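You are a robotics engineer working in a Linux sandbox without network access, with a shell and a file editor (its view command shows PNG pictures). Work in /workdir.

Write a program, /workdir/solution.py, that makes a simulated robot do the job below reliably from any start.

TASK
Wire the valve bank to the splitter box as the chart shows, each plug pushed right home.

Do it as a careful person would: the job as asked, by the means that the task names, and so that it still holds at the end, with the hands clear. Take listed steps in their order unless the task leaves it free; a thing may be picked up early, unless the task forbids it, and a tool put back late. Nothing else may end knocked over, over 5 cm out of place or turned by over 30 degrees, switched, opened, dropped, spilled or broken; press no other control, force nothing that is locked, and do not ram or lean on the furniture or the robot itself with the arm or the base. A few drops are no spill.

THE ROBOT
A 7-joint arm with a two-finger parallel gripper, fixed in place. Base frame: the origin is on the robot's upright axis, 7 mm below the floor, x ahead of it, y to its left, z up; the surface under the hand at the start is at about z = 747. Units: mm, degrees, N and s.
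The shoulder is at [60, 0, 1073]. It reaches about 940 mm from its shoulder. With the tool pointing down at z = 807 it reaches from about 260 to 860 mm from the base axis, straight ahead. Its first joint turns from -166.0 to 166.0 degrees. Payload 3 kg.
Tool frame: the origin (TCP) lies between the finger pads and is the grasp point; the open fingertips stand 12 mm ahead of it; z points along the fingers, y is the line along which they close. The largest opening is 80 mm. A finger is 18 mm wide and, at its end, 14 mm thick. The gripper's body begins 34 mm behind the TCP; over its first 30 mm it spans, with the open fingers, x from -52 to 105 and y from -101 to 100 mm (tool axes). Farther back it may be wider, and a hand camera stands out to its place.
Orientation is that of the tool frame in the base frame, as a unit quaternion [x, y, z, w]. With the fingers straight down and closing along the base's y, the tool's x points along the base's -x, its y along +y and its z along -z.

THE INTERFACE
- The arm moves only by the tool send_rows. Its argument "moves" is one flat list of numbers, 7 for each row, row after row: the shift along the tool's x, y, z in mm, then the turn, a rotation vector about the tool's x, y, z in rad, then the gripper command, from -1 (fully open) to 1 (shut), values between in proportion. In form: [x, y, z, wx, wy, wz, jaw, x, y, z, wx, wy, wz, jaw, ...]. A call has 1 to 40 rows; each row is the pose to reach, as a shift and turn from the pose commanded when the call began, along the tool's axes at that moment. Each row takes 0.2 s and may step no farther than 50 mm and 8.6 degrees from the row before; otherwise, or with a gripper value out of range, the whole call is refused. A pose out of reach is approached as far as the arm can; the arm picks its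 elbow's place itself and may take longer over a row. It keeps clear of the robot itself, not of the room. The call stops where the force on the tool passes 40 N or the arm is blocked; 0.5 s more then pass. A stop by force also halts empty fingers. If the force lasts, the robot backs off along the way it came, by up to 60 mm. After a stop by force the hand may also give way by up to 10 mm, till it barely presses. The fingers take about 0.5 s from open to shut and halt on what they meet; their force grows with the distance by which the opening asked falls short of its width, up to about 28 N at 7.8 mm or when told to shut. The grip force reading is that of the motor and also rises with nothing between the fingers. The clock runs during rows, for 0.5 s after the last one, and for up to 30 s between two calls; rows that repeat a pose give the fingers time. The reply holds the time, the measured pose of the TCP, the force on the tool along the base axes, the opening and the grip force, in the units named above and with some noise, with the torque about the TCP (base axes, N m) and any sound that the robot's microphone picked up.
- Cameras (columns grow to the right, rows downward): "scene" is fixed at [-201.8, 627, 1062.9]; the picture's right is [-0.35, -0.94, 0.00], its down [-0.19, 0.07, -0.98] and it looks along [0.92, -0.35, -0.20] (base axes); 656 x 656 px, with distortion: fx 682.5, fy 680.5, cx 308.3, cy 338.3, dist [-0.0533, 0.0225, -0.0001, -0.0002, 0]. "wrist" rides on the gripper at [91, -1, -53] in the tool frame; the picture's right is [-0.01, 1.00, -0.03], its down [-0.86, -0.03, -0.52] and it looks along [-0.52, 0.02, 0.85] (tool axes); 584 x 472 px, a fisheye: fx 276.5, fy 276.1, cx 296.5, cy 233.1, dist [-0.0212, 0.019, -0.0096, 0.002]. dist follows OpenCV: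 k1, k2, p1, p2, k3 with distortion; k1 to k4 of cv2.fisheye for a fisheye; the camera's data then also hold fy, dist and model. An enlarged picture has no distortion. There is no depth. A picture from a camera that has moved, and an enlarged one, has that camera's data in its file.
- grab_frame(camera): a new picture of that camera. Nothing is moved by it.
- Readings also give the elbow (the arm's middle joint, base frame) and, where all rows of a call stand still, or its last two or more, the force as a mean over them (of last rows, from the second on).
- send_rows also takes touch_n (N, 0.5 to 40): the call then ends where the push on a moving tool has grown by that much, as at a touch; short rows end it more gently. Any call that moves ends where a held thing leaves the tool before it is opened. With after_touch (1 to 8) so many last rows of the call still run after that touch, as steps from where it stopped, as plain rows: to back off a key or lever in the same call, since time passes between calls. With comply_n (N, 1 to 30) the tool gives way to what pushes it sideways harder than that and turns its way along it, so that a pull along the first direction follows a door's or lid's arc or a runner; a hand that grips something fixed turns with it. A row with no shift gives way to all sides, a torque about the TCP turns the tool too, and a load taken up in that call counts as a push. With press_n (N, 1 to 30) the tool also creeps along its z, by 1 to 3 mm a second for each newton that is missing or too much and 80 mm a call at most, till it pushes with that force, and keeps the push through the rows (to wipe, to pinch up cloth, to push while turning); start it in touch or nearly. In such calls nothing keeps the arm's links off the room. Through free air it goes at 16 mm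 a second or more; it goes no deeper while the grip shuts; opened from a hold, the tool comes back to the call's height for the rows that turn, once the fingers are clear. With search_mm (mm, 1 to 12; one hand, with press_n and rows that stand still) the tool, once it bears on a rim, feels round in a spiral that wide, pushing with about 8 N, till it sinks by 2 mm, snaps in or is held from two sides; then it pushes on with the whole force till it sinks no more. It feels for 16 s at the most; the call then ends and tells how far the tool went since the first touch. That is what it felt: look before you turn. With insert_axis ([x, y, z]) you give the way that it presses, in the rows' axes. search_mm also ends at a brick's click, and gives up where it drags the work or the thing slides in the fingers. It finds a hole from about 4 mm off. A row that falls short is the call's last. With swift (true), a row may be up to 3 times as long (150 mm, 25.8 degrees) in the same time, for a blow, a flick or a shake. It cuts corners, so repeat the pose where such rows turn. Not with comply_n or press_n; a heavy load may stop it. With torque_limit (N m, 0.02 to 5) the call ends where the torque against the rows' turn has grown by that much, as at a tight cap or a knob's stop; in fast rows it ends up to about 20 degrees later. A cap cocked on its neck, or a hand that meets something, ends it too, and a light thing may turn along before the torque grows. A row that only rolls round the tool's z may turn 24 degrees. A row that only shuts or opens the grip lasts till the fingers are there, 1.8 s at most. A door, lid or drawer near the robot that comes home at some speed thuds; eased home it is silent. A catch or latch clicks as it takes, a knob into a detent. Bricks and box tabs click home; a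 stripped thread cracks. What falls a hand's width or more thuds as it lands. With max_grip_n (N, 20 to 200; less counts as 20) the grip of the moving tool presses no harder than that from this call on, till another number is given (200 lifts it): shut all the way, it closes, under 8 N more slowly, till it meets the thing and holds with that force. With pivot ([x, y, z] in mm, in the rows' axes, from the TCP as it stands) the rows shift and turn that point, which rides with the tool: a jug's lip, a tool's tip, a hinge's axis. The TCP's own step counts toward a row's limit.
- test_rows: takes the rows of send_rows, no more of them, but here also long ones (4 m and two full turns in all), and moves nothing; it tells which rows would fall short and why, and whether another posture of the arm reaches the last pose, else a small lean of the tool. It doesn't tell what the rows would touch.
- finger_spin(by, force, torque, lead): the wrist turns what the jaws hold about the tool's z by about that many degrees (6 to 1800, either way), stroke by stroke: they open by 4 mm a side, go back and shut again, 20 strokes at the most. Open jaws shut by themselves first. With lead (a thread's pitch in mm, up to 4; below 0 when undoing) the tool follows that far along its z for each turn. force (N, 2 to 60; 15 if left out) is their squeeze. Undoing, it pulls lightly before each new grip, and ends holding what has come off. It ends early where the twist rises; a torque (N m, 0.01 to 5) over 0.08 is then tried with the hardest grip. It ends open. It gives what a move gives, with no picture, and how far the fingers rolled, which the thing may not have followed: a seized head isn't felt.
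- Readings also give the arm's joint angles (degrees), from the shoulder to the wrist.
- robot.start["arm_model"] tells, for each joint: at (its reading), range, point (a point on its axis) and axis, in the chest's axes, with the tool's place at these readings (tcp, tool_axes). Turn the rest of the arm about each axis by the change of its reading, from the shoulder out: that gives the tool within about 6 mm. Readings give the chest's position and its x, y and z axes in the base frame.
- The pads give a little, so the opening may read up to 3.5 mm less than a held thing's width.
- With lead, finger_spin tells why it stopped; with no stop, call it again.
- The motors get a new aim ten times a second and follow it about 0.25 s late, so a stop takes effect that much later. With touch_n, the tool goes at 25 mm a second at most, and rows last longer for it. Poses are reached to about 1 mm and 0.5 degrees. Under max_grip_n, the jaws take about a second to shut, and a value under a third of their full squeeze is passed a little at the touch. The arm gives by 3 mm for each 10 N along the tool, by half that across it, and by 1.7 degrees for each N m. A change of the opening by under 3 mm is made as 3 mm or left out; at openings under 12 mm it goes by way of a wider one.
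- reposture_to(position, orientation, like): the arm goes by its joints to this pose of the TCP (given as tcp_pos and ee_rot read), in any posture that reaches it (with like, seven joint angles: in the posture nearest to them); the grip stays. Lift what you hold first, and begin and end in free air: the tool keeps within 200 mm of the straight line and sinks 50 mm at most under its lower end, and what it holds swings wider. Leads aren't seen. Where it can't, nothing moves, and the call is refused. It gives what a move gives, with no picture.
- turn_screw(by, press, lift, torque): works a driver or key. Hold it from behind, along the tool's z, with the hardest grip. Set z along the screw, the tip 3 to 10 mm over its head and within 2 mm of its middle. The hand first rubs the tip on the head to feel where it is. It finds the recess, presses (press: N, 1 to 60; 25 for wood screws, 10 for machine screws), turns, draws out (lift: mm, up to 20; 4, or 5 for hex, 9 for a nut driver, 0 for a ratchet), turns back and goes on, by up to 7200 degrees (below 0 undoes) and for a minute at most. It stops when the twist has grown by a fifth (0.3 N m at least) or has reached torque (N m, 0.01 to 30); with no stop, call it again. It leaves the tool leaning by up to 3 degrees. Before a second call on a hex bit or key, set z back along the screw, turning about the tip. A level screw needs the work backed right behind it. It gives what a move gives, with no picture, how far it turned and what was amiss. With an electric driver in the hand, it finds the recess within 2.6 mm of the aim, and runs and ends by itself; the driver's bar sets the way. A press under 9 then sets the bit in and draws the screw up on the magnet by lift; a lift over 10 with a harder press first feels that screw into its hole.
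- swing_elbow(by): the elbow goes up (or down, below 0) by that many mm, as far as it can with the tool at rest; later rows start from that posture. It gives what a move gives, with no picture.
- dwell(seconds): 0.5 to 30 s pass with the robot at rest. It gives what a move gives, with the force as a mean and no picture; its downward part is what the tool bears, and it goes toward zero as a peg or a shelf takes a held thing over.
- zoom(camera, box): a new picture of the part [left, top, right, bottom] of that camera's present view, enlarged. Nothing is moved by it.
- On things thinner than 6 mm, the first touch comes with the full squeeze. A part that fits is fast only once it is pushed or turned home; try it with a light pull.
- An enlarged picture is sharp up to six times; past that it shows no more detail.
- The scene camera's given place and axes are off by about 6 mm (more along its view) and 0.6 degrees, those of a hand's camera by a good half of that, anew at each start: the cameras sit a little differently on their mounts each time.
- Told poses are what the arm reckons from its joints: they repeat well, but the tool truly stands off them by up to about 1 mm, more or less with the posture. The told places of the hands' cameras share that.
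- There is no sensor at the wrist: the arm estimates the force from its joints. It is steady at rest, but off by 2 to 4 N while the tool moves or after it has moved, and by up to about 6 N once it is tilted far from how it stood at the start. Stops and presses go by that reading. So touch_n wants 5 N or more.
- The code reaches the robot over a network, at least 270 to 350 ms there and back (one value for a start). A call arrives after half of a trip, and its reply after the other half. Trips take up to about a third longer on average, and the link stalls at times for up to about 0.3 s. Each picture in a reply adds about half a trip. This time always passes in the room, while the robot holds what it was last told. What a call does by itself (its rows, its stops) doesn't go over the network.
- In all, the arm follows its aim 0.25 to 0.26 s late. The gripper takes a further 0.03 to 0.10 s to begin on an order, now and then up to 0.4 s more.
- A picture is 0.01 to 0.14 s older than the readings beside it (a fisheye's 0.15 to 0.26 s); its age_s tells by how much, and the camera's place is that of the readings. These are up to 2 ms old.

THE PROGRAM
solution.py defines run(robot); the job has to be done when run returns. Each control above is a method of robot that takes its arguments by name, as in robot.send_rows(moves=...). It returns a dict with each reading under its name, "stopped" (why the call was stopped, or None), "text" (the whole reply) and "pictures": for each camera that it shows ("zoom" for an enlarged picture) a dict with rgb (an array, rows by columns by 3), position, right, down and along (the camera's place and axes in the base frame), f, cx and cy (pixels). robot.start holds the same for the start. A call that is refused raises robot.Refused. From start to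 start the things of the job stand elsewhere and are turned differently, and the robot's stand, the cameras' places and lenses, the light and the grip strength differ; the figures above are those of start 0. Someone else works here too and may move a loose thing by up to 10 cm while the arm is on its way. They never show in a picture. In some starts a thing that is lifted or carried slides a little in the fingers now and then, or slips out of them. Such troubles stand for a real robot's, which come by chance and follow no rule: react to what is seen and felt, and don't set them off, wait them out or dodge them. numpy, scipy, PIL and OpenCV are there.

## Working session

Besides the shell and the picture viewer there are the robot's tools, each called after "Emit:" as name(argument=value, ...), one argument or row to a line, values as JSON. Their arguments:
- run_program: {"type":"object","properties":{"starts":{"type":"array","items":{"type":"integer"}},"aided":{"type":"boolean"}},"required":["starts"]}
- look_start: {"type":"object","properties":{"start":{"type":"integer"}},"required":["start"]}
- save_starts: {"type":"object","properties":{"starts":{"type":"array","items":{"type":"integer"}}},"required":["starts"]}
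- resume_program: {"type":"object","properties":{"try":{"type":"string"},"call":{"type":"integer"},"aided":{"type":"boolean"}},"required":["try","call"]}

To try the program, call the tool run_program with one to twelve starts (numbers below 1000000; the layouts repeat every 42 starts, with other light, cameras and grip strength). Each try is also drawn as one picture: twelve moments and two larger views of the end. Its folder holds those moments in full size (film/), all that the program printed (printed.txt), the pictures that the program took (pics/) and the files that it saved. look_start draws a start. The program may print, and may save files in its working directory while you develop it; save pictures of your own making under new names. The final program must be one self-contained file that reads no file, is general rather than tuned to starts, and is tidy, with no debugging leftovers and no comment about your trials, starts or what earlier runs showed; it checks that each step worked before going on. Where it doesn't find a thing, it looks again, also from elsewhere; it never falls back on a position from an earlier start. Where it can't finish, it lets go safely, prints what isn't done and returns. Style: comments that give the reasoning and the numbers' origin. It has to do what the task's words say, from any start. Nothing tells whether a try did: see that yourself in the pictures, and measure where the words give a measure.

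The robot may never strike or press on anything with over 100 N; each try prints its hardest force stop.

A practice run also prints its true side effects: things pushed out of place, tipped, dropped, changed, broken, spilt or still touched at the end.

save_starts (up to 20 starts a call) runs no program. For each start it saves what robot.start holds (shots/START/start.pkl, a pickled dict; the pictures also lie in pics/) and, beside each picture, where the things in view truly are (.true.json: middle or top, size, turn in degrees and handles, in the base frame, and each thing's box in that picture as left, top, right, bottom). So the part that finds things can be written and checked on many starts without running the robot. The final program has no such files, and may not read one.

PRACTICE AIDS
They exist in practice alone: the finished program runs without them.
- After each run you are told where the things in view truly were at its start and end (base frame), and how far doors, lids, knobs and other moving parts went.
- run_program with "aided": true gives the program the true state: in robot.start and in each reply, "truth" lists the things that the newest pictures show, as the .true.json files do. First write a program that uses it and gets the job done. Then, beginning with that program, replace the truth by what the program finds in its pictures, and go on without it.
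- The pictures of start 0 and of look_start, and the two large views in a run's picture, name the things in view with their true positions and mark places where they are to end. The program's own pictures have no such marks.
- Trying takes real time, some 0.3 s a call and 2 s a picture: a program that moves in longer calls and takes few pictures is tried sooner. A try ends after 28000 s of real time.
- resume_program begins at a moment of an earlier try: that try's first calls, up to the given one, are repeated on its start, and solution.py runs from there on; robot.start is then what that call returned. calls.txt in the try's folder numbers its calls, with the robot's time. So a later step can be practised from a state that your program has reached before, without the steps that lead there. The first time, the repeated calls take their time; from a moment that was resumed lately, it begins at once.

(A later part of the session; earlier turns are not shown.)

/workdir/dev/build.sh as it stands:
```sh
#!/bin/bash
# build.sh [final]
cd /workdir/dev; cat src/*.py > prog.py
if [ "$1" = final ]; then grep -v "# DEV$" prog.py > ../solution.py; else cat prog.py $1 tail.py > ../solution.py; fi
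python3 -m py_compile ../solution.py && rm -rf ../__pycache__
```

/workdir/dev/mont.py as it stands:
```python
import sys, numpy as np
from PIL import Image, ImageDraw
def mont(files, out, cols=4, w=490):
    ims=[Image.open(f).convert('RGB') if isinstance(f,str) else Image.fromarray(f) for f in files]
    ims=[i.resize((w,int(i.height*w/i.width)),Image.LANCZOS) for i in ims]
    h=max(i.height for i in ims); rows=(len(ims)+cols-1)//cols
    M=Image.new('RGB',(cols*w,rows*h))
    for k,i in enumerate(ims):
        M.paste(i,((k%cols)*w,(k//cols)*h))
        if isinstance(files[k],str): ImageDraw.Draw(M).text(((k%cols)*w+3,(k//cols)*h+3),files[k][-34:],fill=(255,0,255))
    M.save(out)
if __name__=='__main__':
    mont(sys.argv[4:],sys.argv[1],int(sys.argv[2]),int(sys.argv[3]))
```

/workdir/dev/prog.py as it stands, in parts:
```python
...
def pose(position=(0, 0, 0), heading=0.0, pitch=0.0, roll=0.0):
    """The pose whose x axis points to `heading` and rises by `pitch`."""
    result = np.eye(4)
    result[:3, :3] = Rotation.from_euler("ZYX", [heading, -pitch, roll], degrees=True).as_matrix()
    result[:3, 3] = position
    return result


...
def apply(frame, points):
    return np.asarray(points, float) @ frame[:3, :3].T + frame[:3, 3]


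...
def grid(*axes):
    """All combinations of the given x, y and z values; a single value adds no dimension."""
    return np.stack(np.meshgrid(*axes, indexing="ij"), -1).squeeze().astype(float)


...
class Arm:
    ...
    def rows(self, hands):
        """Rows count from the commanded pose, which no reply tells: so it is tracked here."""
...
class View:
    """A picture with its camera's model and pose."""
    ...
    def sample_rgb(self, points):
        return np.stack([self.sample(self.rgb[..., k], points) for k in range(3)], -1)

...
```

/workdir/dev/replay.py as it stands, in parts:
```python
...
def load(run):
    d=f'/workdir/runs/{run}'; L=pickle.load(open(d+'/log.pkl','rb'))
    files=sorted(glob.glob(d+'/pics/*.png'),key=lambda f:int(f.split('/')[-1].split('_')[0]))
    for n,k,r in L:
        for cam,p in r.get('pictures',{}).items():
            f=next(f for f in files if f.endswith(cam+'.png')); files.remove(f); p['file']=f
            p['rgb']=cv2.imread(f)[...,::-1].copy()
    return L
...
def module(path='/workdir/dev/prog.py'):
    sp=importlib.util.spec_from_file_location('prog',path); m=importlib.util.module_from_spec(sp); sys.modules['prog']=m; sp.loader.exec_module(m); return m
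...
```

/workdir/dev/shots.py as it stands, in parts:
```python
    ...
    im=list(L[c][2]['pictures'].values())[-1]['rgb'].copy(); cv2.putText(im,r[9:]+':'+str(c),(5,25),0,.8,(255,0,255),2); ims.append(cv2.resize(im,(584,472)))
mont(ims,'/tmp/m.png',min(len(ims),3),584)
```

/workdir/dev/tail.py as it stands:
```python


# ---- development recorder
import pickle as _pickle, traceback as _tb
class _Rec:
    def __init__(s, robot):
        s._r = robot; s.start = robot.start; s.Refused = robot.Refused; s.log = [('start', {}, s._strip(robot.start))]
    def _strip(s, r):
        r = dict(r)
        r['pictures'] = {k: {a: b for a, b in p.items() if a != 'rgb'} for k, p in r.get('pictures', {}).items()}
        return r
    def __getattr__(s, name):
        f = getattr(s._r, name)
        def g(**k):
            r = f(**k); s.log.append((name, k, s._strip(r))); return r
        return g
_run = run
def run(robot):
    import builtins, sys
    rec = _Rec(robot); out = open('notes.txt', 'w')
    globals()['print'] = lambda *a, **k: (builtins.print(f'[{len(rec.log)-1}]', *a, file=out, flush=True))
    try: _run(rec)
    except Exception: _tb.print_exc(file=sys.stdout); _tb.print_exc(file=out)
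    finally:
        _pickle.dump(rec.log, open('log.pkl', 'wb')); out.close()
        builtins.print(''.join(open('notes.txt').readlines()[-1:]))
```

Emit:
run_program(
  starts=[30,31,32,33,34,35,36,37,38,39,40,41],
)

```text
start 30: the program ran to its end; ended at 927 s after 428 calls; force stops 0; side effects: none; picture: runs/028_start30/film.png
truly, at the start (base frame, mm): yellow lead middle [512.0, 446.0, 756.0]; yellow plug middle [299.0, 639.0, 761.0], turned 51.0 degrees; yellow plug middle [736.0, 275.0, 761.0], turned -130.0 degrees; red lead middle [490.0, 434.0, 756.0]; red plug middle [290.0, 612.0, 761.0], turned 23.0 degrees; red plug middle [711.0, 261.0, 761.0], turned -127.0 degrees; green lead middle [473.0, 400.0, 756.0]; green plug middle [273.0, 599.0, 761.0], turned 25.0 degrees; green plug middle [695.0, 224.0, 761.0], turned -129.0 degrees; blue lead middle [442.0, 392.0, 756.0]; blue plug middle [212.0, 579.0, 761.0], turned 51.0 degrees; blue plug middle [672.0, 205.0, 761.0], turned -129.0 degrees
truly, at the end (base frame, mm): yellow lead middle [505.0, 408.0, 776.0]; yellow plug middle [439.0, 552.0, 807.0], turned -40.0 degrees; yellow plug middle [712.0, 330.0, 807.0], turned 141.0 degrees; red lead middle [462.0, 438.0, 775.0]; red plug middle [339.0, 633.0, 807.0], turned 141.0 degrees; red plug middle [597.0, 423.0, 807.0], turned -39.0 degrees; green lead middle [464.0, 383.0, 772.0]; green plug middle [489.0, 511.0, 807.0], turned -40.0 degrees; green plug middle [636.0, 392.0, 807.0], turned -39.0 degrees; blue lead middle [461.0, 376.0, 771.0]; blue plug middle [389.0, 592.0, 806.0], turned -38.0 degrees; blue plug middle [674.0, 361.0, 807.0], turned -39.0 degrees; valve bank middle [454.0, 622.0, 793.0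], turned -39.0 degrees; wiring board middle [545.0, 496.0, 749.0], turned -39.0 degrees; wiring chart middle [716.0, 706.0, 879.0], turned -39.0 degrees; splitter box middle [695.0, 426.0, 792.0], turned -39.0 degrees
Setback: the fingers did not close on the plug alone
All eight plugs are home.

start 31: the program ran to its end; ended at 870 s after 440 calls; force stops 0; side effects: none; picture: runs/028_start31/film.png
truly, at the start (base frame, mm): yellow lead middle [570.0, 399.0, 751.0]; yellow plug middle [451.0, 621.0, 753.0], turned -1.0 degrees; yellow plug middle [825.0, 287.0, 753.0], turned -110.0 degrees; red lead middle [574.0, 452.0, 748.0]; red plug middle [353.0, 649.0, 753.0], turned 48.0 degrees; red plug middle [795.0, 255.0, 753.0], turned -132.0 degrees; green lead middle [588.0, 386.0, 749.0]; green plug middle [387.0, 569.0, 753.0], turned 23.0 degrees; green plug middle [803.0, 202.0, 753.0], turned -127.0 degrees; blue lead middle [533.0, 398.0, 748.0]; blue plug middle [312.0, 595.0, 753.0], turned 48.0 degrees; blue plug middle [754.0, 201.0, 753.0], turned -132.0 degrees
truly, at the end (base frame, mm): yellow lead middle [577.0, 357.0, 768.0]; yellow plug middle [537.0, 558.0, 798.0], turned -42.0 degrees; yellow plug middle [800.0, 324.0, 799.0], turned -42.0 degrees; red lead middle [549.0, 440.0, 771.0]; red plug middle [443.0, 643.0, 798.0], turned -41.0 degrees; red plug middle [691.0, 421.0, 799.0], turned -40.0 degrees; green lead middle [589.0, 386.0, 771.0]; green plug middle [584.0, 516.0, 798.0], turned -43.0 degrees; green plug middle [727.0, 389.0, 798.0], turned 32.0 degrees; blue lead middle [538.0, 399.0, 764.0]; blue plug middle [490.0, 601.0, 798.0], turned -42.0 degrees; blue plug middle [763.0, 357.0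, 798.0], turned -42.0 degrees; splitter box middle [787.0, 420.0, 784.0], turned -42.0 degrees; wiring board middle [641.0, 497.0, 741.0], turned -42.0 degrees; wiring chart middle [820.0, 698.0, 871.0], turned -42.0 degrees; valve bank middle [555.0, 627.0, 785.0], turned -42.0 degrees
The green plug for port B needs another push.
All eight plugs are home.

start 32: the program ran to its end; ended at 636 s after 337 calls; force stops 0; side effects: none; picture: runs/028_start32/film.png
truly, at the start (base frame, mm): yellow lead middle [246.0, 622.0, 755.0]; yellow plug middle [-29.0, 606.0, 760.0], turned 124.0 degrees; yellow plug middle [532.0, 646.0, 760.0], turned -86.0 degrees; red lead middle [206.0, 590.0, 755.0]; red plug middle [-88.0, 571.0, 760.0], turned 94.0 degrees; red plug middle [500.0, 610.0, 760.0], turned -86.0 degrees; green lead middle [260.0, 566.0, 756.0]; green plug middle [-28.0, 544.0, 760.0], turned 76.0 degrees; green plug middle [549.0, 581.0, 760.0], turned -106.0 degrees; blue lead middle [205.0, 531.0, 755.0]; blue plug middle [-79.0, 504.0, 760.0], turned 99.0 degrees; blue plug middle [488.0, 559.0, 760.0], turned -93.0 degrees; valve bank middle [69.0, 697.0, 789.0], turned 4.0 degrees
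truly, at the end (base frame, mm): yellow lead middle [286.0, 528.0, 769.0]; yellow plug middle [102.0, 642.0, 802.0], turned 4.0 degrees; yellow plug middle [451.0, 665.0, 802.0], turned 4.0 degrees; red lead middle [200.0, 577.0, 772.0]; red plug middle [-17.0, 634.0, 802.0], turned -116.0 degrees; red plug middle [314.0, 656.0, 802.0], turned 5.0 degrees; green lead middle [262.0, 557.0, 773.0]; green plug middle [162.0, 645.0, 802.0], turned 3.0 degrees; green plug middle [360.0, 659.0, 802.0], turned 4.0 degrees; blue lead middle [209.0, 537.0, 768.0]; blue plug middle [42.0, 638.0, 802.0], turned 3.0 degrees; blue plug middle [405.0, 662.0, 802.0], turned 4.0 degrees; valve bank middle [69.0, 699.0, 789.0], turned 4.0 degrees; wiring board middle [221.0, 669.0, 748.0], turned 4.0 degrees; wiring chart middle [203.0, 939.0, 879.0], turned 4.0 degrees; splitter box middle [378.0, 720.0, 788.0], turned 4.0 degrees
All eight plugs are home.

start 33: the program ran to its end; ended at 759 s after 380 calls; force stops 0; side effects: none; picture: runs/028_start33/film.png
truly, at the start (base frame, mm): yellow lead middle [610.0, -88.0, 747.0]; yellow plug middle [635.0, 174.0, 750.0], turned -45.0 degrees; yellow plug middle [648.0, -360.0, 750.0], turned 160.0 degrees; red lead middle [599.0, -75.0, 745.0]; red plug middle [596.0, 200.0, 750.0], turned -17.0 degrees; red plug middle [619.0, -360.0, 750.0], turned -177.0 degrees; green lead middle [570.0, -108.0, 745.0]; green plug middle [554.0, 187.0, 750.0], turned 3.0 degrees; green plug middle [587.0, -402.0, 750.0], turned -177.0 degrees; blue lead middle [522.0, -63.0, 743.0]; blue plug middle [518.0, 220.0, 750.0], turned 6.0 degrees; blue plug middle [552.0, -328.0, 750.0], turned -142.0 degrees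; valve bank middle [710.0, 70.0, 779.0], turned -87.0 degrees
truly, at the end (base frame, mm): yellow lead middle [558.0, -132.0, 769.0]; yellow plug middle [655.0, 37.0, 792.0], turned -87.0 degrees; yellow plug middle [674.0, -312.0, 792.0], turned -87.0 degrees; red lead middle [580.0, -59.0, 766.0]; red plug middle [649.0, 157.0, 792.0], turned -87.0 degrees; red plug middle [666.0, -174.0, 793.0], turned -85.0 degrees; green lead middle [568.0, -107.0, 765.0]; green plug middle [658.0, -23.0, 792.0], turned -88.0 degrees; green plug middle [669.0, -219.0, 792.0], turned -49.0 degrees; blue lead middle [542.0, -77.0, 767.0]; blue plug middle [652.0, 97.0, 792.0], turned -87.0 degrees; blue plug middle [672.0, -266.0, 792.0], turned -87.0 degrees; valve bank middle [713.0, 70.0, 779.0], turned -87.0 degrees; wiring board middle [681.0, -82.0, 738.0], turned -87.0 degrees; wiring chart middle [951.0, -66.0, 864.0], turned -87.0 degrees; splitter box middle [730.0, -239.0, 778.0], turned -87.0 degrees
Setback: the fingers met something on the way down
All eight plugs are home.

start 34: the program ran to its end; ended at 1116 s after 538 calls; force stops 0; side effects: none; picture: runs/028_start34/film.png
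truly, at the start (base frame, mm): yellow lead middle [608.0, 329.0, 747.0]; yellow plug middle [414.0, 550.0, 751.0], turned 41.0 degrees; yellow plug middle [802.0, 108.0, 751.0], turned -139.0 degrees; red lead middle [575.0, 332.0, 748.0]; red plug middle [386.0, 544.0, 751.0], turned 50.0 degrees; red plug middle [754.0, 111.0, 751.0], turned -138.0 degrees; green lead middle [557.0, 285.0, 747.0]; green plug middle [366.0, 501.0, 751.0], turned 41.0 degrees; green plug middle [744.0, 76.0, 751.0], turned -161.0 degrees; blue lead middle [512.0, 284.0, 747.0]; blue plug middle [317.0, 505.0, 751.0], turned 41.0 degrees; blue plug middle [706.0, 63.0, 751.0], turned -139.0 degrees; valve bank middle [560.0, 506.0, 780.0], turned -49.0 degrees
truly, at the end (base frame, mm): yellow lead middle [590.0, 315.0, 761.0]; yellow plug middle [537.0, 447.0, 793.0], turned -50.0 degrees; yellow plug middle [768.0, 185.0, 793.0], turned 131.0 degrees; red lead middle [558.0, 340.0, 776.0]; red plug middle [460.0, 535.0, 793.0], turned -47.0 degrees; red plug middle [678.0, 288.0, 793.0], turned -50.0 degrees; green lead middle [555.0, 268.0, 761.0]; green plug middle [577.0, 403.0, 793.0], turned -1.0 degrees; green plug middle [707.0, 254.0, 793.0], turned -50.0 degrees; blue lead middle [534.0, 266.0, 760.0]; blue plug middle [499.0, 491.0, 793.0], turned -48.0 degrees; blue plug middle [738.0, 219.0, 793.0], turned -49.0 degrees; valve bank middle [562.0, 508.0, 780.0], turned -49.0 degrees; wiring board middle [631.0, 369.0, 740.0], turned -49.0 degrees; wiring chart middle [834.0, 547.0, 874.0], turned -49.0 degrees; splitter box middle [767.0, 275.0, 779.0], turned -49.0 degrees
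Setback: the fingers met something on the way down
Setback: the fingers met something on the way down
Setback: the fingers met something on the way down
Setback: the fingers met something on the way down
All eight plugs are home.

start 35: the program ran to its end; ended at 786 s after 400 calls; force stops 0; side effects: none; picture: runs/028_start35/film.png
truly, at the start (base frame, mm): yellow lead middle [658.0, 340.0, 755.0]; yellow plug middle [452.0, 539.0, 759.0], turned 54.0 degrees; yellow plug middle [855.0, 134.0, 759.0], turned -115.0 degrees; red lead middle [618.0, 335.0, 755.0]; red plug middle [416.0, 548.0, 759.0], turned 42.0 degrees; red plug middle [814.0, 117.0, 759.0], turned -138.0 degrees; green lead middle [618.0, 293.0, 755.0]; green plug middle [417.0, 498.0, 759.0], turned 51.0 degrees; green plug middle [797.0, 78.0, 759.0], turned -118.0 degrees; blue lead middle [593.0, 282.0, 755.0]; blue plug middle [403.0, 478.0, 759.0], turned 39.0 degrees; blue plug middle [768.0, 67.0, 759.0], turned -136.0 degrees
truly, at the end (base frame, mm): yellow lead middle [644.0, 282.0, 780.0]; yellow plug middle [591.0, 448.0, 801.0], turned -48.0 degrees; yellow plug middle [828.0, 192.0, 800.0], turned -47.0 degrees; red lead middle [607.0, 335.0, 770.0]; red plug middle [513.0, 533.0, 800.0], turned -167.0 degrees; red plug middle [737.0, 289.0, 801.0], turned -46.0 degrees; green lead middle [593.0, 312.0, 773.0]; green plug middle [630.0, 406.0, 801.0], turned -49.0 degrees; green plug middle [767.0, 257.0, 800.0], turned -48.0 degrees; blue lead middle [604.0, 305.0, 771.0]; blue plug middle [552.0, 491.0, 801.0], turned -48.0 degrees; blue plug middle [798.0, 224.0, 801.0], turned -46.0 degrees; splitter box middle [824.0, 280.0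, 787.0], turned -47.0 degrees; wiring board middle [686.0, 370.0, 748.0], turned -47.0 degrees; wiring chart middle [885.0, 554.0, 870.0], turned -49.0 degrees; valve bank middle [614.0, 508.0, 788.0], turned -47.0 degrees
The green plug for port B needs another push.
All eight plugs are home.

start 36: the program ran to its end; ended at 861 s after 427 calls; force stops 0; side effects: none; picture: runs/028_start36/film.png
truly, at the start (base frame, mm): yellow lead middle [595.0, 484.0, 758.0]; yellow plug middle [369.0, 676.0, 763.0], turned 50.0 degrees; yellow plug middle [820.0, 292.0, 763.0], turned -130.0 degrees; red lead middle [539.0, 471.0, 760.0]; red plug middle [328.0, 649.0, 763.0], turned 58.0 degrees; red plug middle [753.0, 305.0, 763.0], turned -134.0 degrees; green lead middle [557.0, 434.0, 758.0]; green plug middle [329.0, 621.0, 763.0], turned 51.0 degrees; green plug middle [792.0, 256.0, 763.0], turned -119.0 degrees; blue lead middle [519.0, 433.0, 758.0]; blue plug middle [303.0, 615.0, 763.0], turned 27.0 degrees; blue plug middle [732.0, 234.0, 763.0], turned -133.0 degrees
truly, at the end (base frame, mm): yellow lead middle [594.0, 420.0, 775.0]; yellow plug middle [507.0, 585.0, 809.0], turned -40.0 degrees; yellow plug middle [775.0, 357.0, 809.0], turned -40.0 degrees; red lead middle [524.0, 474.0, 778.0]; red plug middle [408.0, 669.0, 809.0], turned -174.0 degrees; red plug middle [662.0, 453.0, 809.0], turned -39.0 degrees; green lead middle [546.0, 430.0, 780.0]; green plug middle [556.0, 543.0, 809.0], turned -40.0 degrees; green plug middle [699.0, 422.0, 809.0], turned -41.0 degrees; blue lead middle [525.0, 432.0, 777.0]; blue plug middle [457.0, 627.0, 809.0], turned -41.0 degrees; blue plug middle [738.0, 389.0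, 809.0], turned -40.0 degrees; valve bank middle [524.0, 655.0, 795.0], turned -40.0 degrees; wiring board middle [612.0, 527.0, 751.0], turned -40.0 degrees; wiring chart middle [786.0, 733.0, 879.0], turned -40.0 degrees; splitter box middle [760.0, 454.0, 794.0], turned -40.0 degrees
The yellow plug for port 3 needs another push.
All eight plugs are home.

start 37: the program ran to its end; ended at 631 s after 333 calls; force stops 0; side effects: none; picture: runs/028_start37/film.png
truly, at the start (base frame, mm): yellow lead middle [601.0, 342.0, 755.0]; yellow plug middle [370.0, 525.0, 759.0], turned 51.0 degrees; yellow plug middle [832.0, 158.0, 759.0], turned -129.0 degrees; red lead middle [552.0, 337.0, 755.0]; red plug middle [321.0, 520.0, 759.0], turned 51.0 degrees; red plug middle [783.0, 153.0, 759.0], turned -129.0 degrees; green lead middle [576.0, 279.0, 755.0]; green plug middle [357.0, 453.0, 759.0], turned 69.0 degrees; green plug middle [796.0, 101.0, 759.0], turned -141.0 degrees; blue lead middle [522.0, 286.0, 755.0]; blue plug middle [300.0, 475.0, 759.0], turned 49.0 degrees; blue plug middle [745.0, 97.0, 759.0], turned -132.0 degrees
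truly, at the end (base frame, mm): yellow lead middle [576.0, 269.0, 768.0]; yellow plug middle [510.0, 443.0, 802.0], turned -39.0 degrees; yellow plug middle [784.0, 225.0, 802.0], turned -38.0 degrees; red lead middle [543.0, 336.0, 771.0]; red plug middle [415.0, 520.0, 802.0], turned -39.0 degrees; red plug middle [674.0, 313.0, 803.0], turned -38.0 degrees; green lead middle [582.0, 289.0, 769.0]; green plug middle [557.0, 406.0, 803.0], turned -40.0 degrees; green plug middle [710.0, 284.0, 802.0], turned -38.0 degrees; blue lead middle [532.0, 284.0, 771.0]; blue plug middle [463.0, 481.0, 802.0], turned -37.0 degrees; blue plug middle [747.0, 255.0, 802.0], turned -39.0 degrees; splitter box middle [767.0, 317.0, 788.0], turned -38.0 degrees; wiring board middle [616.0, 385.0, 748.0], turned -39.0 degrees; wiring chart middle [769.0, 617.0, 873.0], turned -38.0 degrees; valve bank middle [524.0, 510.0, 789.0], turned -39.0 degrees
The yellow plug for port 3 needs another push.
All eight plugs are home.

start 38: the program ran to its end; ended at 709 s after 372 calls; force stops 0; side effects: none; picture: runs/028_start38/film.png
truly, at the start (base frame, mm): yellow lead middle [586.0, 406.0, 754.0]; yellow plug middle [371.0, 604.0, 758.0], turned 50.0 degrees; yellow plug middle [812.0, 237.0, 759.0], turned -125.0 degrees; red lead middle [535.0, 408.0, 753.0]; red plug middle [319.0, 603.0, 758.0], turned 42.0 degrees; red plug middle [757.0, 232.0, 758.0], turned -146.0 degrees; green lead middle [559.0, 360.0, 753.0]; green plug middle [331.0, 548.0, 758.0], turned 50.0 degrees; green plug middle [787.0, 171.0, 758.0], turned -130.0 degrees; blue lead middle [499.0, 361.0, 752.0]; blue plug middle [282.0, 544.0, 758.0], turned 51.0 degrees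; blue plug middle [713.0, 186.0, 758.0], turned -108.0 degrees
truly, at the end (base frame, mm): yellow lead middle [575.0, 308.0, 766.0]; yellow plug middle [509.0, 517.0, 802.0], turned -39.0 degrees; yellow plug middle [780.0, 293.0, 802.0], turned -40.0 degrees; red lead middle [524.0, 425.0, 771.0]; red plug middle [412.0, 597.0, 802.0], turned 64.0 degrees; red plug middle [668.0, 385.0, 803.0], turned -40.0 degrees; green lead middle [565.0, 360.0, 772.0]; green plug middle [557.0, 477.0, 802.0], turned -41.0 degrees; green plug middle [706.0, 354.0, 802.0], turned -39.0 degrees; blue lead middle [540.0, 342.0, 768.0]; blue plug middle [461.0, 556.0, 802.0], turned -39.0 degrees; blue plug middle [743.0, 324.0, 802.0], turned -40.0 degrees; valve bank middle [524.0, 585.0, 789.0], turned -40.0 degrees; wiring board middle [615.0, 458.0, 746.0], turned -40.0 degrees; wiring chart middle [789.0, 681.0, 883.0], turned -41.0 degrees; splitter box middle [764.0, 387.0, 787.0], turned -40.0 degrees
Setback: the fingers met something on the way down
All eight plugs are home.

start 39: the program ran to its end; ended at 666 s after 338 calls; force stops 0; side effects: none; picture: runs/028_start39/film.png
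truly, at the start (base frame, mm): yellow lead middle [677.0, 255.0, 758.0]; yellow plug middle [489.0, 484.0, 763.0], turned 39.0 degrees; yellow plug middle [864.0, 26.0, 763.0], turned -141.0 degrees; red lead middle [639.0, 260.0, 758.0]; red plug middle [458.0, 478.0, 763.0], turned 52.0 degrees; red plug middle [816.0, 31.0, 763.0], turned -139.0 degrees; green lead middle [638.0, 199.0, 758.0]; green plug middle [452.0, 413.0, 763.0], turned 40.0 degrees; green plug middle [815.0, -22.0, 763.0], turned -135.0 degrees; blue lead middle [585.0, 213.0, 758.0]; blue plug middle [412.0, 434.0, 763.0], turned 8.0 degrees; blue plug middle [766.0, -15.0, 763.0], turned -141.0 degrees
truly, at the end (base frame, mm): yellow lead middle [627.0, 205.0, 776.0]; yellow plug middle [608.0, 372.0, 807.0], turned -52.0 degrees; yellow plug middle [831.0, 100.0, 807.0], turned -50.0 degrees; red lead middle [621.0, 267.0, 776.0]; red plug middle [529.0, 469.0, 807.0], turned -50.0 degrees; red plug middle [739.0, 212.0, 808.0], turned -52.0 degrees; green lead middle [649.0, 195.0, 781.0]; green plug middle [648.0, 324.0, 807.0], turned -52.0 degrees; green plug middle [770.0, 175.0, 807.0], turned -83.0 degrees; blue lead middle [606.0, 212.0, 773.0]; blue plug middle [569.0, 421.0, 807.0], turned -51.0 degrees; blue plug middle [800.0, 137.0, 807.0], turned -50.0 degrees; valve bank middle [637.0, 436.0, 794.0], turned -51.0 degrees; wiring board middle [701.0, 294.0, 751.0], turned -51.0 degrees; wiring chart middle [910.0, 482.0, 884.0], turned -51.0 degrees; splitter box middle [833.0, 196.0, 793.0], turned -51.0 degrees
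All eight plugs are home.

start 40: the program ran to its end; ended at 786 s after 381 calls; force stops 0; side effects: none; picture: runs/028_start40/film.png
truly, at the start (base frame, mm): yellow lead middle [632.0, -221.0, 752.0]; yellow plug middle [674.0, 67.0, 757.0], turned 4.0 degrees; yellow plug middle [628.0, -513.0, 757.0], turned 179.0 degrees; red lead middle [583.0, -161.0, 755.0]; red plug middle [654.0, 111.0, 757.0], turned -29.0 degrees; red plug middle [587.0, -448.0, 757.0], turned 172.0 degrees; green lead middle [573.0, -219.0, 752.0]; green plug middle [586.0, 76.0, 757.0], turned -3.0 degrees; green plug middle [560.0, -515.0, 757.0], turned 177.0 degrees; blue lead middle [572.0, -171.0, 755.0]; blue plug middle [555.0, 116.0, 757.0], turned 10.0 degrees; blue plug middle [533.0, -432.0, 757.0], turned 133.0 degrees; valve bank middle [729.0, -56.0, 788.0], turned -93.0 degrees; wiring board middle [684.0, -204.0, 745.0], turned -93.0 degrees; splitter box middle [716.0, -366.0, 787.0], turned -93.0 degrees
truly, at the end (base frame, mm): yellow lead middle [634.0, -235.0, 766.0]; yellow plug middle [668.0, -85.0, 801.0], turned -93.0 degrees; yellow plug middle [653.0, -436.0, 801.0], turned -92.0 degrees; red lead middle [599.0, -179.0, 776.0]; red plug middle [674.0, 41.0, 801.0], turned -92.0 degrees; red plug middle [659.0, -291.0, 802.0], turned -93.0 degrees; green lead middle [564.0, -228.0, 766.0]; green plug middle [665.0, -148.0, 802.0], turned -94.0 degrees; green plug middle [657.0, -339.0, 801.0], turned -92.0 degrees; blue lead middle [574.0, -166.0, 771.0]; blue plug middle [671.0, -22.0, 801.0], turned -93.0 degrees; blue plug middle [655.0, -388.0, 801.0], turned -92.0 degrees; valve bank middle [732.0, -56.0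, 788.0], turned -93.0 degrees; wiring board middle [685.0, -205.0, 745.0], turned -93.0 degrees; wiring chart middle [969.0, -207.0, 873.0], turned -94.0 degrees; splitter box middle [719.0, -366.0, 787.0], turned -92.0 degrees
All eight plugs are home.

start 41: the program ran to its end; ended at 712 s after 386 calls; force stops 0; side effects: none; picture: runs/028_start41/film.png
truly, at the start (base frame, mm): yellow lead middle [602.0, 437.0, 752.0]; yellow plug middle [403.0, 630.0, 756.0], turned 11.0 degrees; yellow plug middle [820.0, 247.0, 755.0], turned -133.0 degrees; red lead middle [557.0, 447.0, 751.0]; red plug middle [343.0, 647.0, 755.0], turned 47.0 degrees; red plug middle [771.0, 246.0, 755.0], turned -133.0 degrees; green lead middle [566.0, 399.0, 751.0]; green plug middle [348.0, 595.0, 755.0], turned 47.0 degrees; green plug middle [749.0, 175.0, 755.0], turned -157.0 degrees; blue lead middle [515.0, 400.0, 751.0]; blue plug middle [314.0, 589.0, 755.0], turned 28.0 degrees; blue plug middle [713.0, 206.0, 755.0], turned -114.0 degrees
truly, at the end (base frame, mm): yellow lead middle [565.0, 389.0, 768.0]; yellow plug middle [525.0, 561.0, 796.0], turned -44.0 degrees; yellow plug middle [778.0, 322.0, 796.0], turned -43.0 degrees; red lead middle [546.0, 441.0, 766.0]; red plug middle [441.0, 639.0, 796.0], turned -43.0 degrees; red plug middle [682.0, 412.0, 796.0], turned -41.0 degrees; green lead middle [572.0, 374.0, 766.0]; green plug middle [567.0, 521.0, 796.0], turned -43.0 degrees; green plug middle [713.0, 383.0, 797.0], turned -45.0 degrees; blue lead middle [528.0, 414.0, 765.0]; blue plug middle [483.0, 600.0, 796.0], turned -43.0 degrees; blue plug middle [746.0, 352.0, 796.0], turned -43.0 degrees; valve bank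 middle [543.0, 622.0, 784.0], turned -43.0 degrees; wiring board middle [624.0, 490.0, 744.0], turned -43.0 degrees; wiring chart middle [809.0, 686.0, 876.0], turned -43.0 degrees; splitter box middle [769.0, 409.0, 783.0], turned -43.0 degrees
The yellow plug for port D needs another push.
The green plug for port 4 needs another push.
All eight plugs are home.
```

```bash
cd /workdir/runs; ls 028_start34 028_start34/film | head -40; ls 028_start34/pics | tail -4; grep -n -i "stopped\|force on" 028_start34/calls.txt | cut -c1-200 | head -12; sed -n 28,34p 028_start34/calls.txt | cut -c1-200
cat > /tmp/chk.py <<'E'
import numpy as np
# true end positions from the run's reply: valve bank, splitter, then plugs R,B,Y,G at valves and R,G,B,Y at splitter
D={30:[(454,622,793),(695,426,792),(339,633,807),(389,592,806),(439,552,807),(489,511,807),(597,423,807),(636,392,807),(674,361,807),(712,330,807)],
31:[(555,627,785),(787,420,784),(443,643,798),(490,601,798),(537,558,798),(584,516,798),(691,421,799),(727,389,798),(763,357,798),(800,324,799)],
32:[(69,699,789),(378,720,788),(-17,634,802),(42,638,802),(102,642,802),(162,645,802),(314,656,802),(360,659,802),(405,662,802),(451,665,802)],
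33:[(713,70,779),(730,-239,778),(649,157,792),(652,97,792),(655,37,792),(658,-23,792),(666,-174,793),(669,-219,792),(672,-266,792),(674,-312,792)],
34:[(562,508,780),(767,275,779),(460,535,793),(499,491,793),(537,447,793),(577,403,793),(678,288,793),(707,254,793),(738,219,793),(768,185,793)],
35:[(614,508,788),(824,280,787),(513,533,800),(552,491,801),(591,448,801),(630,406,801),(737,289,801),(767,257,800),(798,224,801),(828,192,800)],
36:[(524,655,795),(760,454,794),(408,669,809),(457,627,809),(507,585,809),(556,543,809),(662,453,809),(699,422,809),(738,389,809),(775,357,809)],
37:[(524,510,789),(767,317,788),(415,520,802),(463,481,802),(510,443,802),(557,406,803),(674,313,803),(710,284,802),(747,255,802),(784,225,802)],
38:[(524,585,789),(764,387,787),(412,597,802),(461,556,802),(509,517,802),(557,477,802),(668,385,803),(706,354,802),(743,324,802),(780,293,802)],
39:[(637,436,794),(833,196,793),(529,469,807),(569,421,807),(608,372,807),(648,324,807),(739,212,808),(770,175,807),(800,137,807),(831,100,807)],
40:[(732,-56,788),(719,-366,787),(674,41,801),(671,-22,801),(668,-85,801),(665,-148,802),(659,-291,802),(657,-339,801),(655,-388,801),(653,-436,801)],
41:[(543,622,784),(769,409,783),(441,639,796),(483,600,796),(525,561,796),(567,521,796),(682,412,796),(713,383,797),(746,352,796),(778,322,796)]}
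for s,v in D.items():
    v=np.array(v,float); x=(v[1]-v[0])[:2]; x/=np.linalg.norm(x); y=np.array([-x[1],x[0]]); k=np.linalg.norm(v[5]-v[2])/180
    d=v[2:]-np.repeat(v[:2],4,0)
    print(s,'port index',np.round(d[:,:2]@x/np.repeat([60,46],4)/k+2.5,1),'gap',np.round(-(d[:,:2]@y)-60.7*k,1))
E
python3 /tmp/chk.py
```

```text
028_start34:
calls.txt
film
film.png
pics
printed.txt
solution.py

028_start34/film:
00_0s.png
01_42s.png
02_79s.png
03_139s.png
04_209s.png
05_263s.png
06_374s.png
07_470s.png
08_649s.png
09_894s.png
10_996s.png
11_1116s.png
587_wrist.json
587_wrist.png
589_wrist.json
589_wrist.png
28 48.3 s grab_frame
29 66.9 s send_rows
30 67.3 s grab_frame
31 69.3 s send_rows
32 71.2 s send_rows
33 73.6 s send_rows
34 78.7 s send_rows
30 port index [1. 2. 3. 4. 1. 2. 3. 4.] gap [-1.2 -0.9 -1.4 -1.2 -1.  -1.6 -1.5 -1.4]
31 port index [1. 2. 3. 4. 1. 2. 3. 4.] gap [-1.4 -1.3 -0.5 -0.5 -0.8 -0.9 -1.  -1. ]
32 port index [1. 2. 3. 4. 1. 2. 3. 4.] gap [-1.5 -1.4 -1.4 -0.3 -1.  -0.8 -0.8 -0.7]
33 port index [1. 2. 3. 4. 1. 2. 3. 4.] gap [-1.7 -1.4 -1.1 -0.8 -0.4 -1.  -1.4 -0.9]
34 port index [1. 2. 3. 4. 1. 2. 3. 4.] gap [-0.7 -1.  -0.4 -1.4 -1.3 -0.6 -0.7 -0.8]
35 port index [1. 2. 3. 4. 1. 2. 3. 4.] gap [-0.9 -1.1 -0.7 -0.9 -0.3 -0.7 -1.2 -1.6]
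36 port index [1. 2. 3. 4. 1. 2. 3. 4.] gap [-1.  -0.8 -1.2 -1.  -1.2 -1.6 -1.8 -1.4]
37 port index [1. 2. 3. 4. 1. 2. 3. 4.] gap [-1.4 -0.8 -0.2 -0.5 -0.4 -0.1 -0.4  0.1]
38 port index [1. 2. 3. 4. 1. 2. 3. 4.] gap [-1.5 -1.  -1.5 -1.2 -0.8 -1.1 -1.5 -1.1]
39 port index [1. 2. 3. 4. 1. 2. 3. 4.] gap [-0.5 -1.1 -0.3 -0.9 -0.6 -1.2 -0.4 -1. ]
40 port index [1. 2. 3. 4. 1. 2. 3. 4.] gap [-1.8 -1.4 -1.1 -0.7 -0.7 -0.7 -0.8 -0.8]
41 port index [1. 2. 3. 4. 1. 2. 3. 4.] gap [-0.6 -1.1 -1.5 -1.2 -0.7 -0.9 -1.  -1.1]
```

```bash
cd /workdir/dev; cat > t11.py <<'E'
from replay import *
import json,io,contextlib
with contextlib.redirect_stdout(io.StringIO()): exec(open('/tmp/chk.py').read())
m=module(); rows=[]
for s,v in D.items():
    v=np.array(v,float); x=(v[1]-v[0]); yaw=np.degrees(np.arctan2(x[1],x[0])); row=[]
    files=sorted(glob.glob(f'../runs/028_start{s}/pics/*_wrist.json'),key=lambda f:-int(f.split('/')[-1].split('_')[0]))
    for b in (0,1):
        F=m.pose(v[b],yaw)
        for f in files:
            p=json.load(open(f)); q=m.apply(np.linalg.inv(F),p['position'])
            if abs(q[0])<12 and abs(q[1]+121)<14 and 130<q[2]<156: break
        p['rgb']=cv2.imread(f[:-4]+'png')[...,::-1]; V=m.View(p)
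        im=V.sample_rgb(m.apply(F,m.grid(np.arange(-120,120,.55),np.arange(15,-100,-.55),[14]))).transpose(1,0,2).astype(np.uint8).copy()
        cv2.putText(im,str(s),(3,200),0,.6,(255,0,255),2); row.append(im)
    rows.append(np.hstack(row))
cv2.imwrite('/tmp/m.png',np.vstack([np.hstack(rows[i:i+2]) for i in range(0,12,2)])[...,::-1])
E
python3 t11.py
```

```text
(no output)
```

View /tmp/m.png

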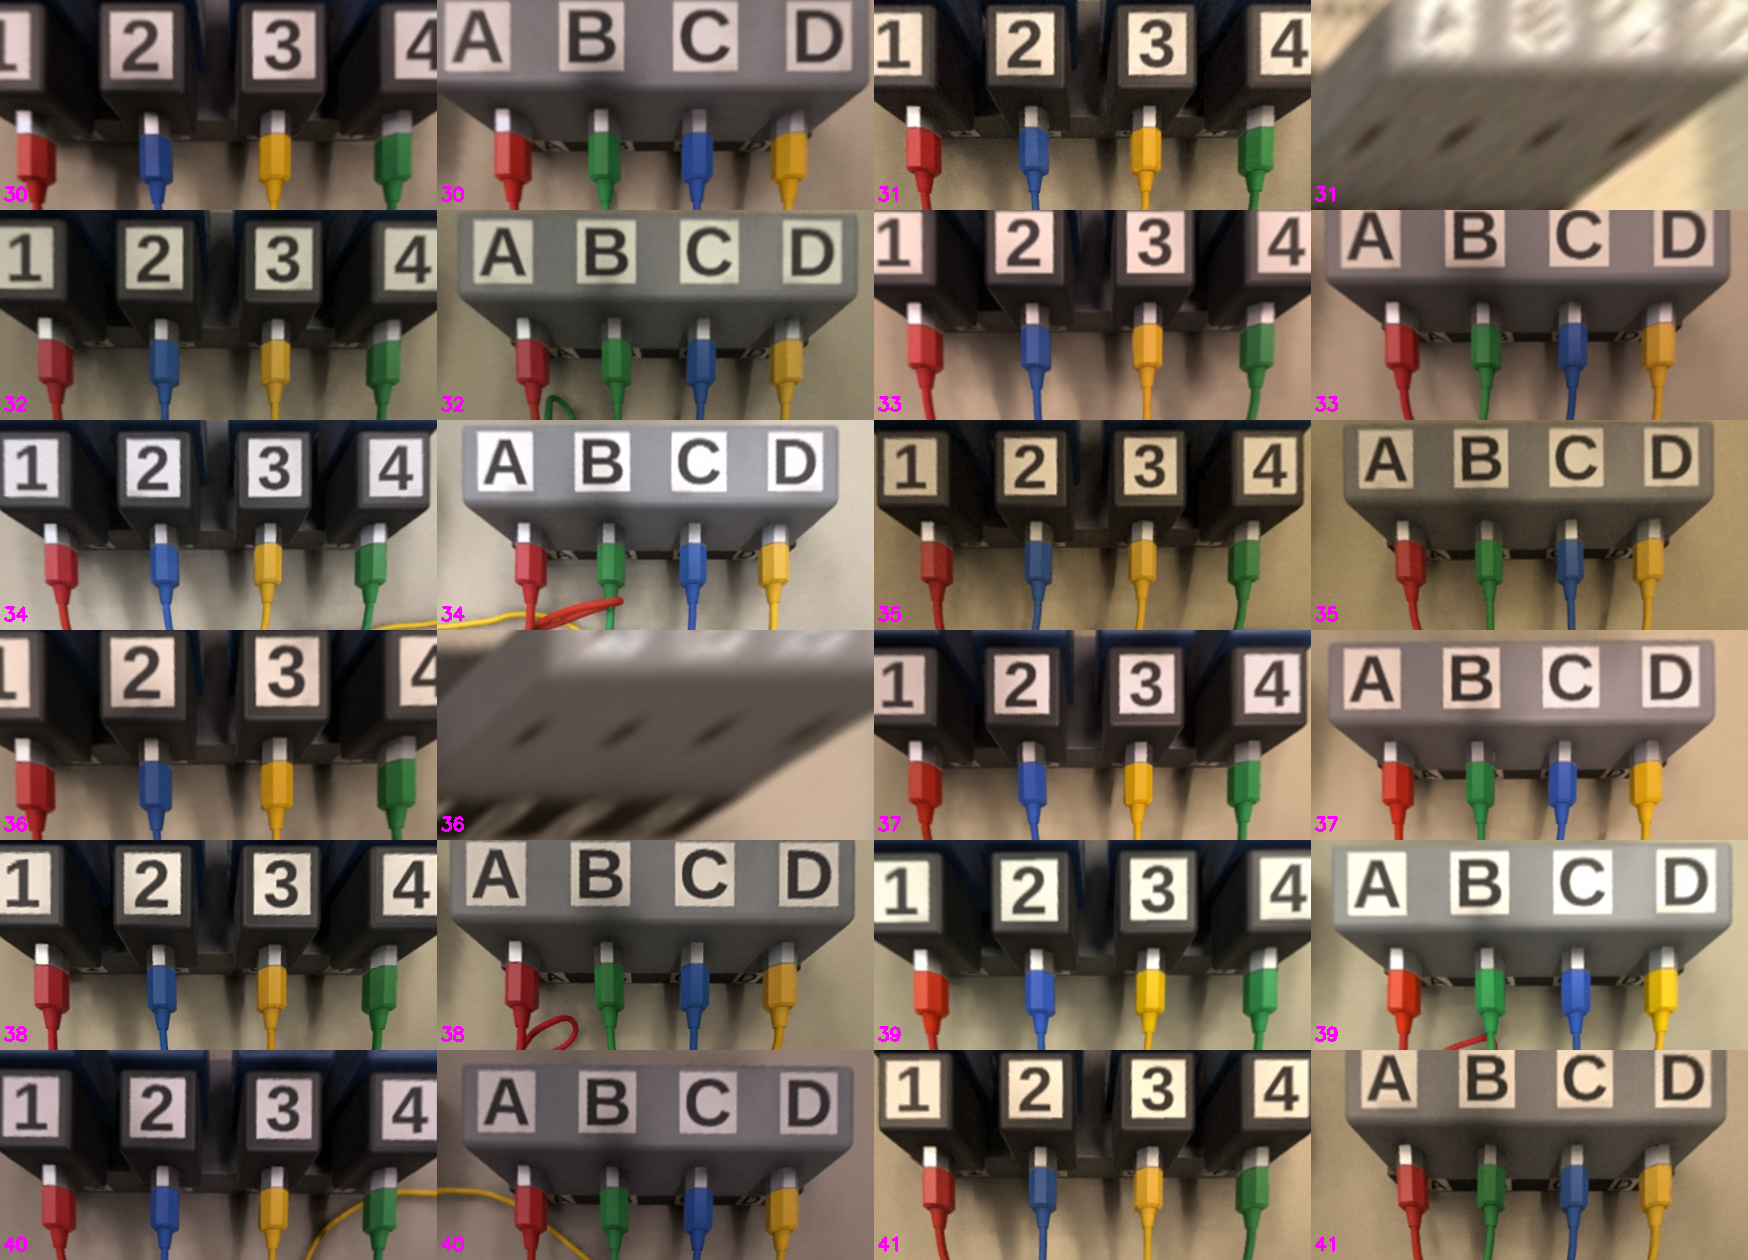

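```bash
cd /workdir/dev; cat > t12.py <<'E'
from replay import *
import json,io,contextlib
with contextlib.redirect_stdout(io.StringIO()): exec(open('/tmp/chk.py').read())
m=module(); ims=[]
for s in (31,36):
    v=np.array(D[s],float); x=(v[1]-v[0]); F=m.pose(v[1],np.degrees(np.arctan2(x[1],x[0])))
    files=sorted(glob.glob(f'../runs/028_start{s}/pics/*_wrist.json'),key=lambda f:-int(f.split('/')[-1].split('_')[0]))
    for f in files:
        q=m.apply(np.linalg.inv(F),json.load(open(f))['position'])
        if abs(q[0])<25 and abs(q[1]+121)<25: break
    print(s,f,files[0],q); ims.append(cv2.imread(f[:-4]+'png')[...,::-1][::-1,::-1][150:400,130:450].copy())
for s in D:
    f=sorted(glob.glob(f'../runs/028_start{s}/pics/*zoom*.png'),key=lambda f:int(f.split('/')[-1].split('_')[0]))[1]
    im=cv2.imread(f)[...,::-1][::-1,::-1]; h=im.shape[0]; im=cv2.resize(im[int(.15*h):int(.85*h),int(.1*h):int(.9*h)],(320,250),interpolation=cv2.INTER_AREA); cv2.putText(im,str(s),(3,20),0,.6,(255,0,255),2); ims.append(im)
ims.append(ims[0]*0)
cv2.imwrite('/tmp/m.png',np.vstack([np.hstack(ims[i:i+5]) for i in (0,5,10)])[...,::-1])
E
python3 t12.py
```

```text
31 ../runs/028_start31/pics/000_wrist.json ../runs/028_start31/pics/485_wrist.json [-582.17 -538.19  309.  ]
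36 ../runs/028_start36/pics/470_wrist.json ../runs/028_start36/pics/472_wrist.json [  -6.25 -137.33  141.1 ]
```

View /tmp/m.png

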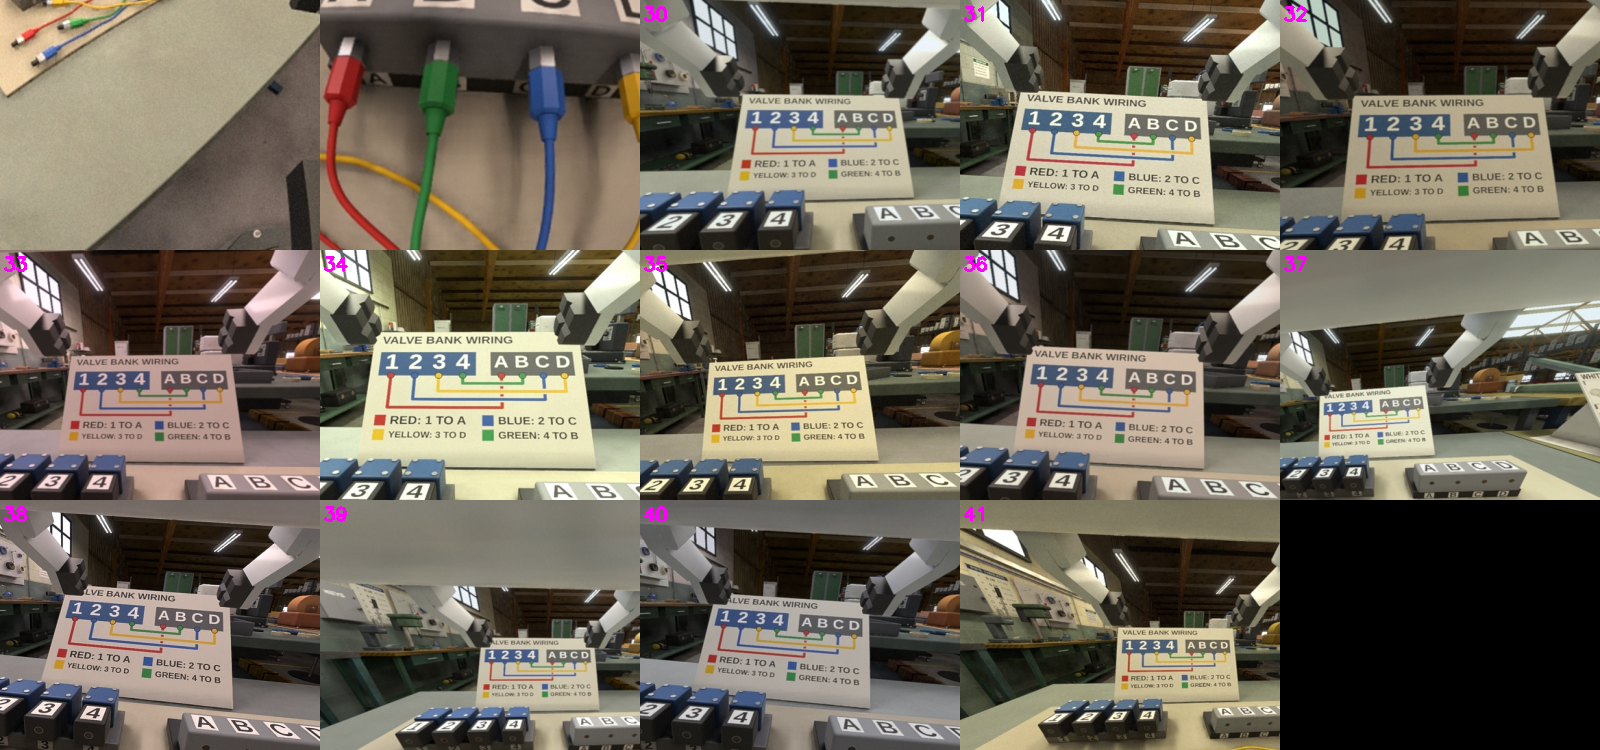

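```bash
cd /workdir/dev; cat > t13.py <<'E'
from replay import *
ims=[]
def pics(s):
    C=[l.split() for l in open(f'../runs/028_start{s}/calls.txt') if l[0].isdigit()]
    files=sorted(glob.glob(f'../runs/028_start{s}/pics/*_wrist.png'),key=lambda f:int(f.split('/')[-1].split('_')[0]))[1:]
    G=[int(c[0]) for c in C if c[3]=='grab_frame']; assert len(G)==len(files),(len(G),len(files))
    return G,files
def add(f,t):
    im=cv2.imread(f)[...,::-1].copy(); cv2.putText(im,t,(5,30),0,1,(255,0,255),2); ims.append(im)
G,F=pics(31); add(F[-1],'31 last'); add(F[-2],'31 last-1')
for s in (30,33,34,38):
    G,F=pics(s)
    for i in range(len(G)-1):
        if G[i]>25 and 5<=G[i+1]-G[i]<=8: print(s,G[i],G[i+1]-G[i]); add(F[i],f'{s}:{G[i]} +{G[i+1]-G[i]}')
mont(ims,'/tmp/m.png',5,380)
E
python3 t13.py
```

```text
30 117 8
33 164 6
34 30 7
34 239 6
34 349 6
34 365 6
34 381 6
38 80 6
```

View /tmp/m.png

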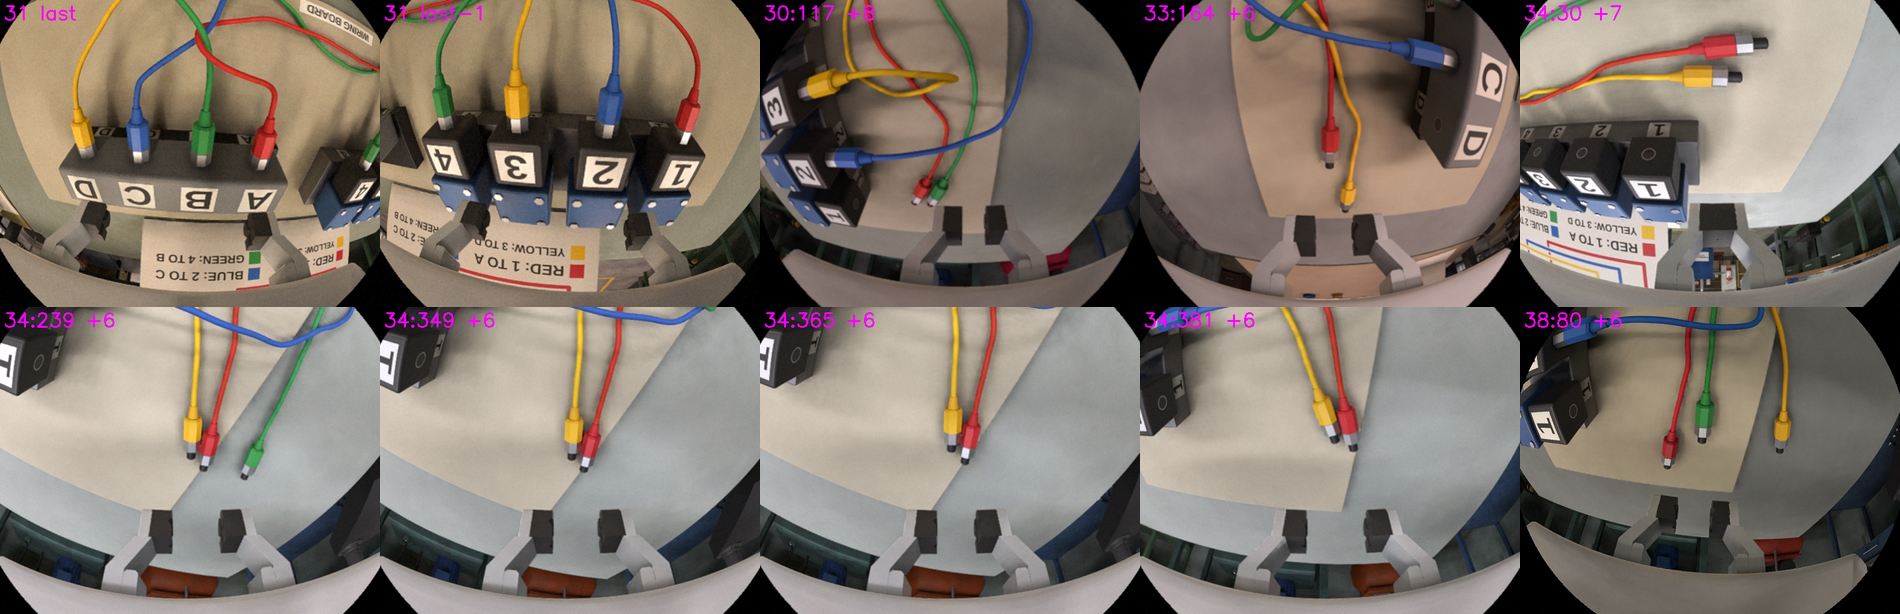

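```bash
cd /workdir/dev; cp ../solution.py final_028.py; ./build.sh
```

```text
(no output)
```

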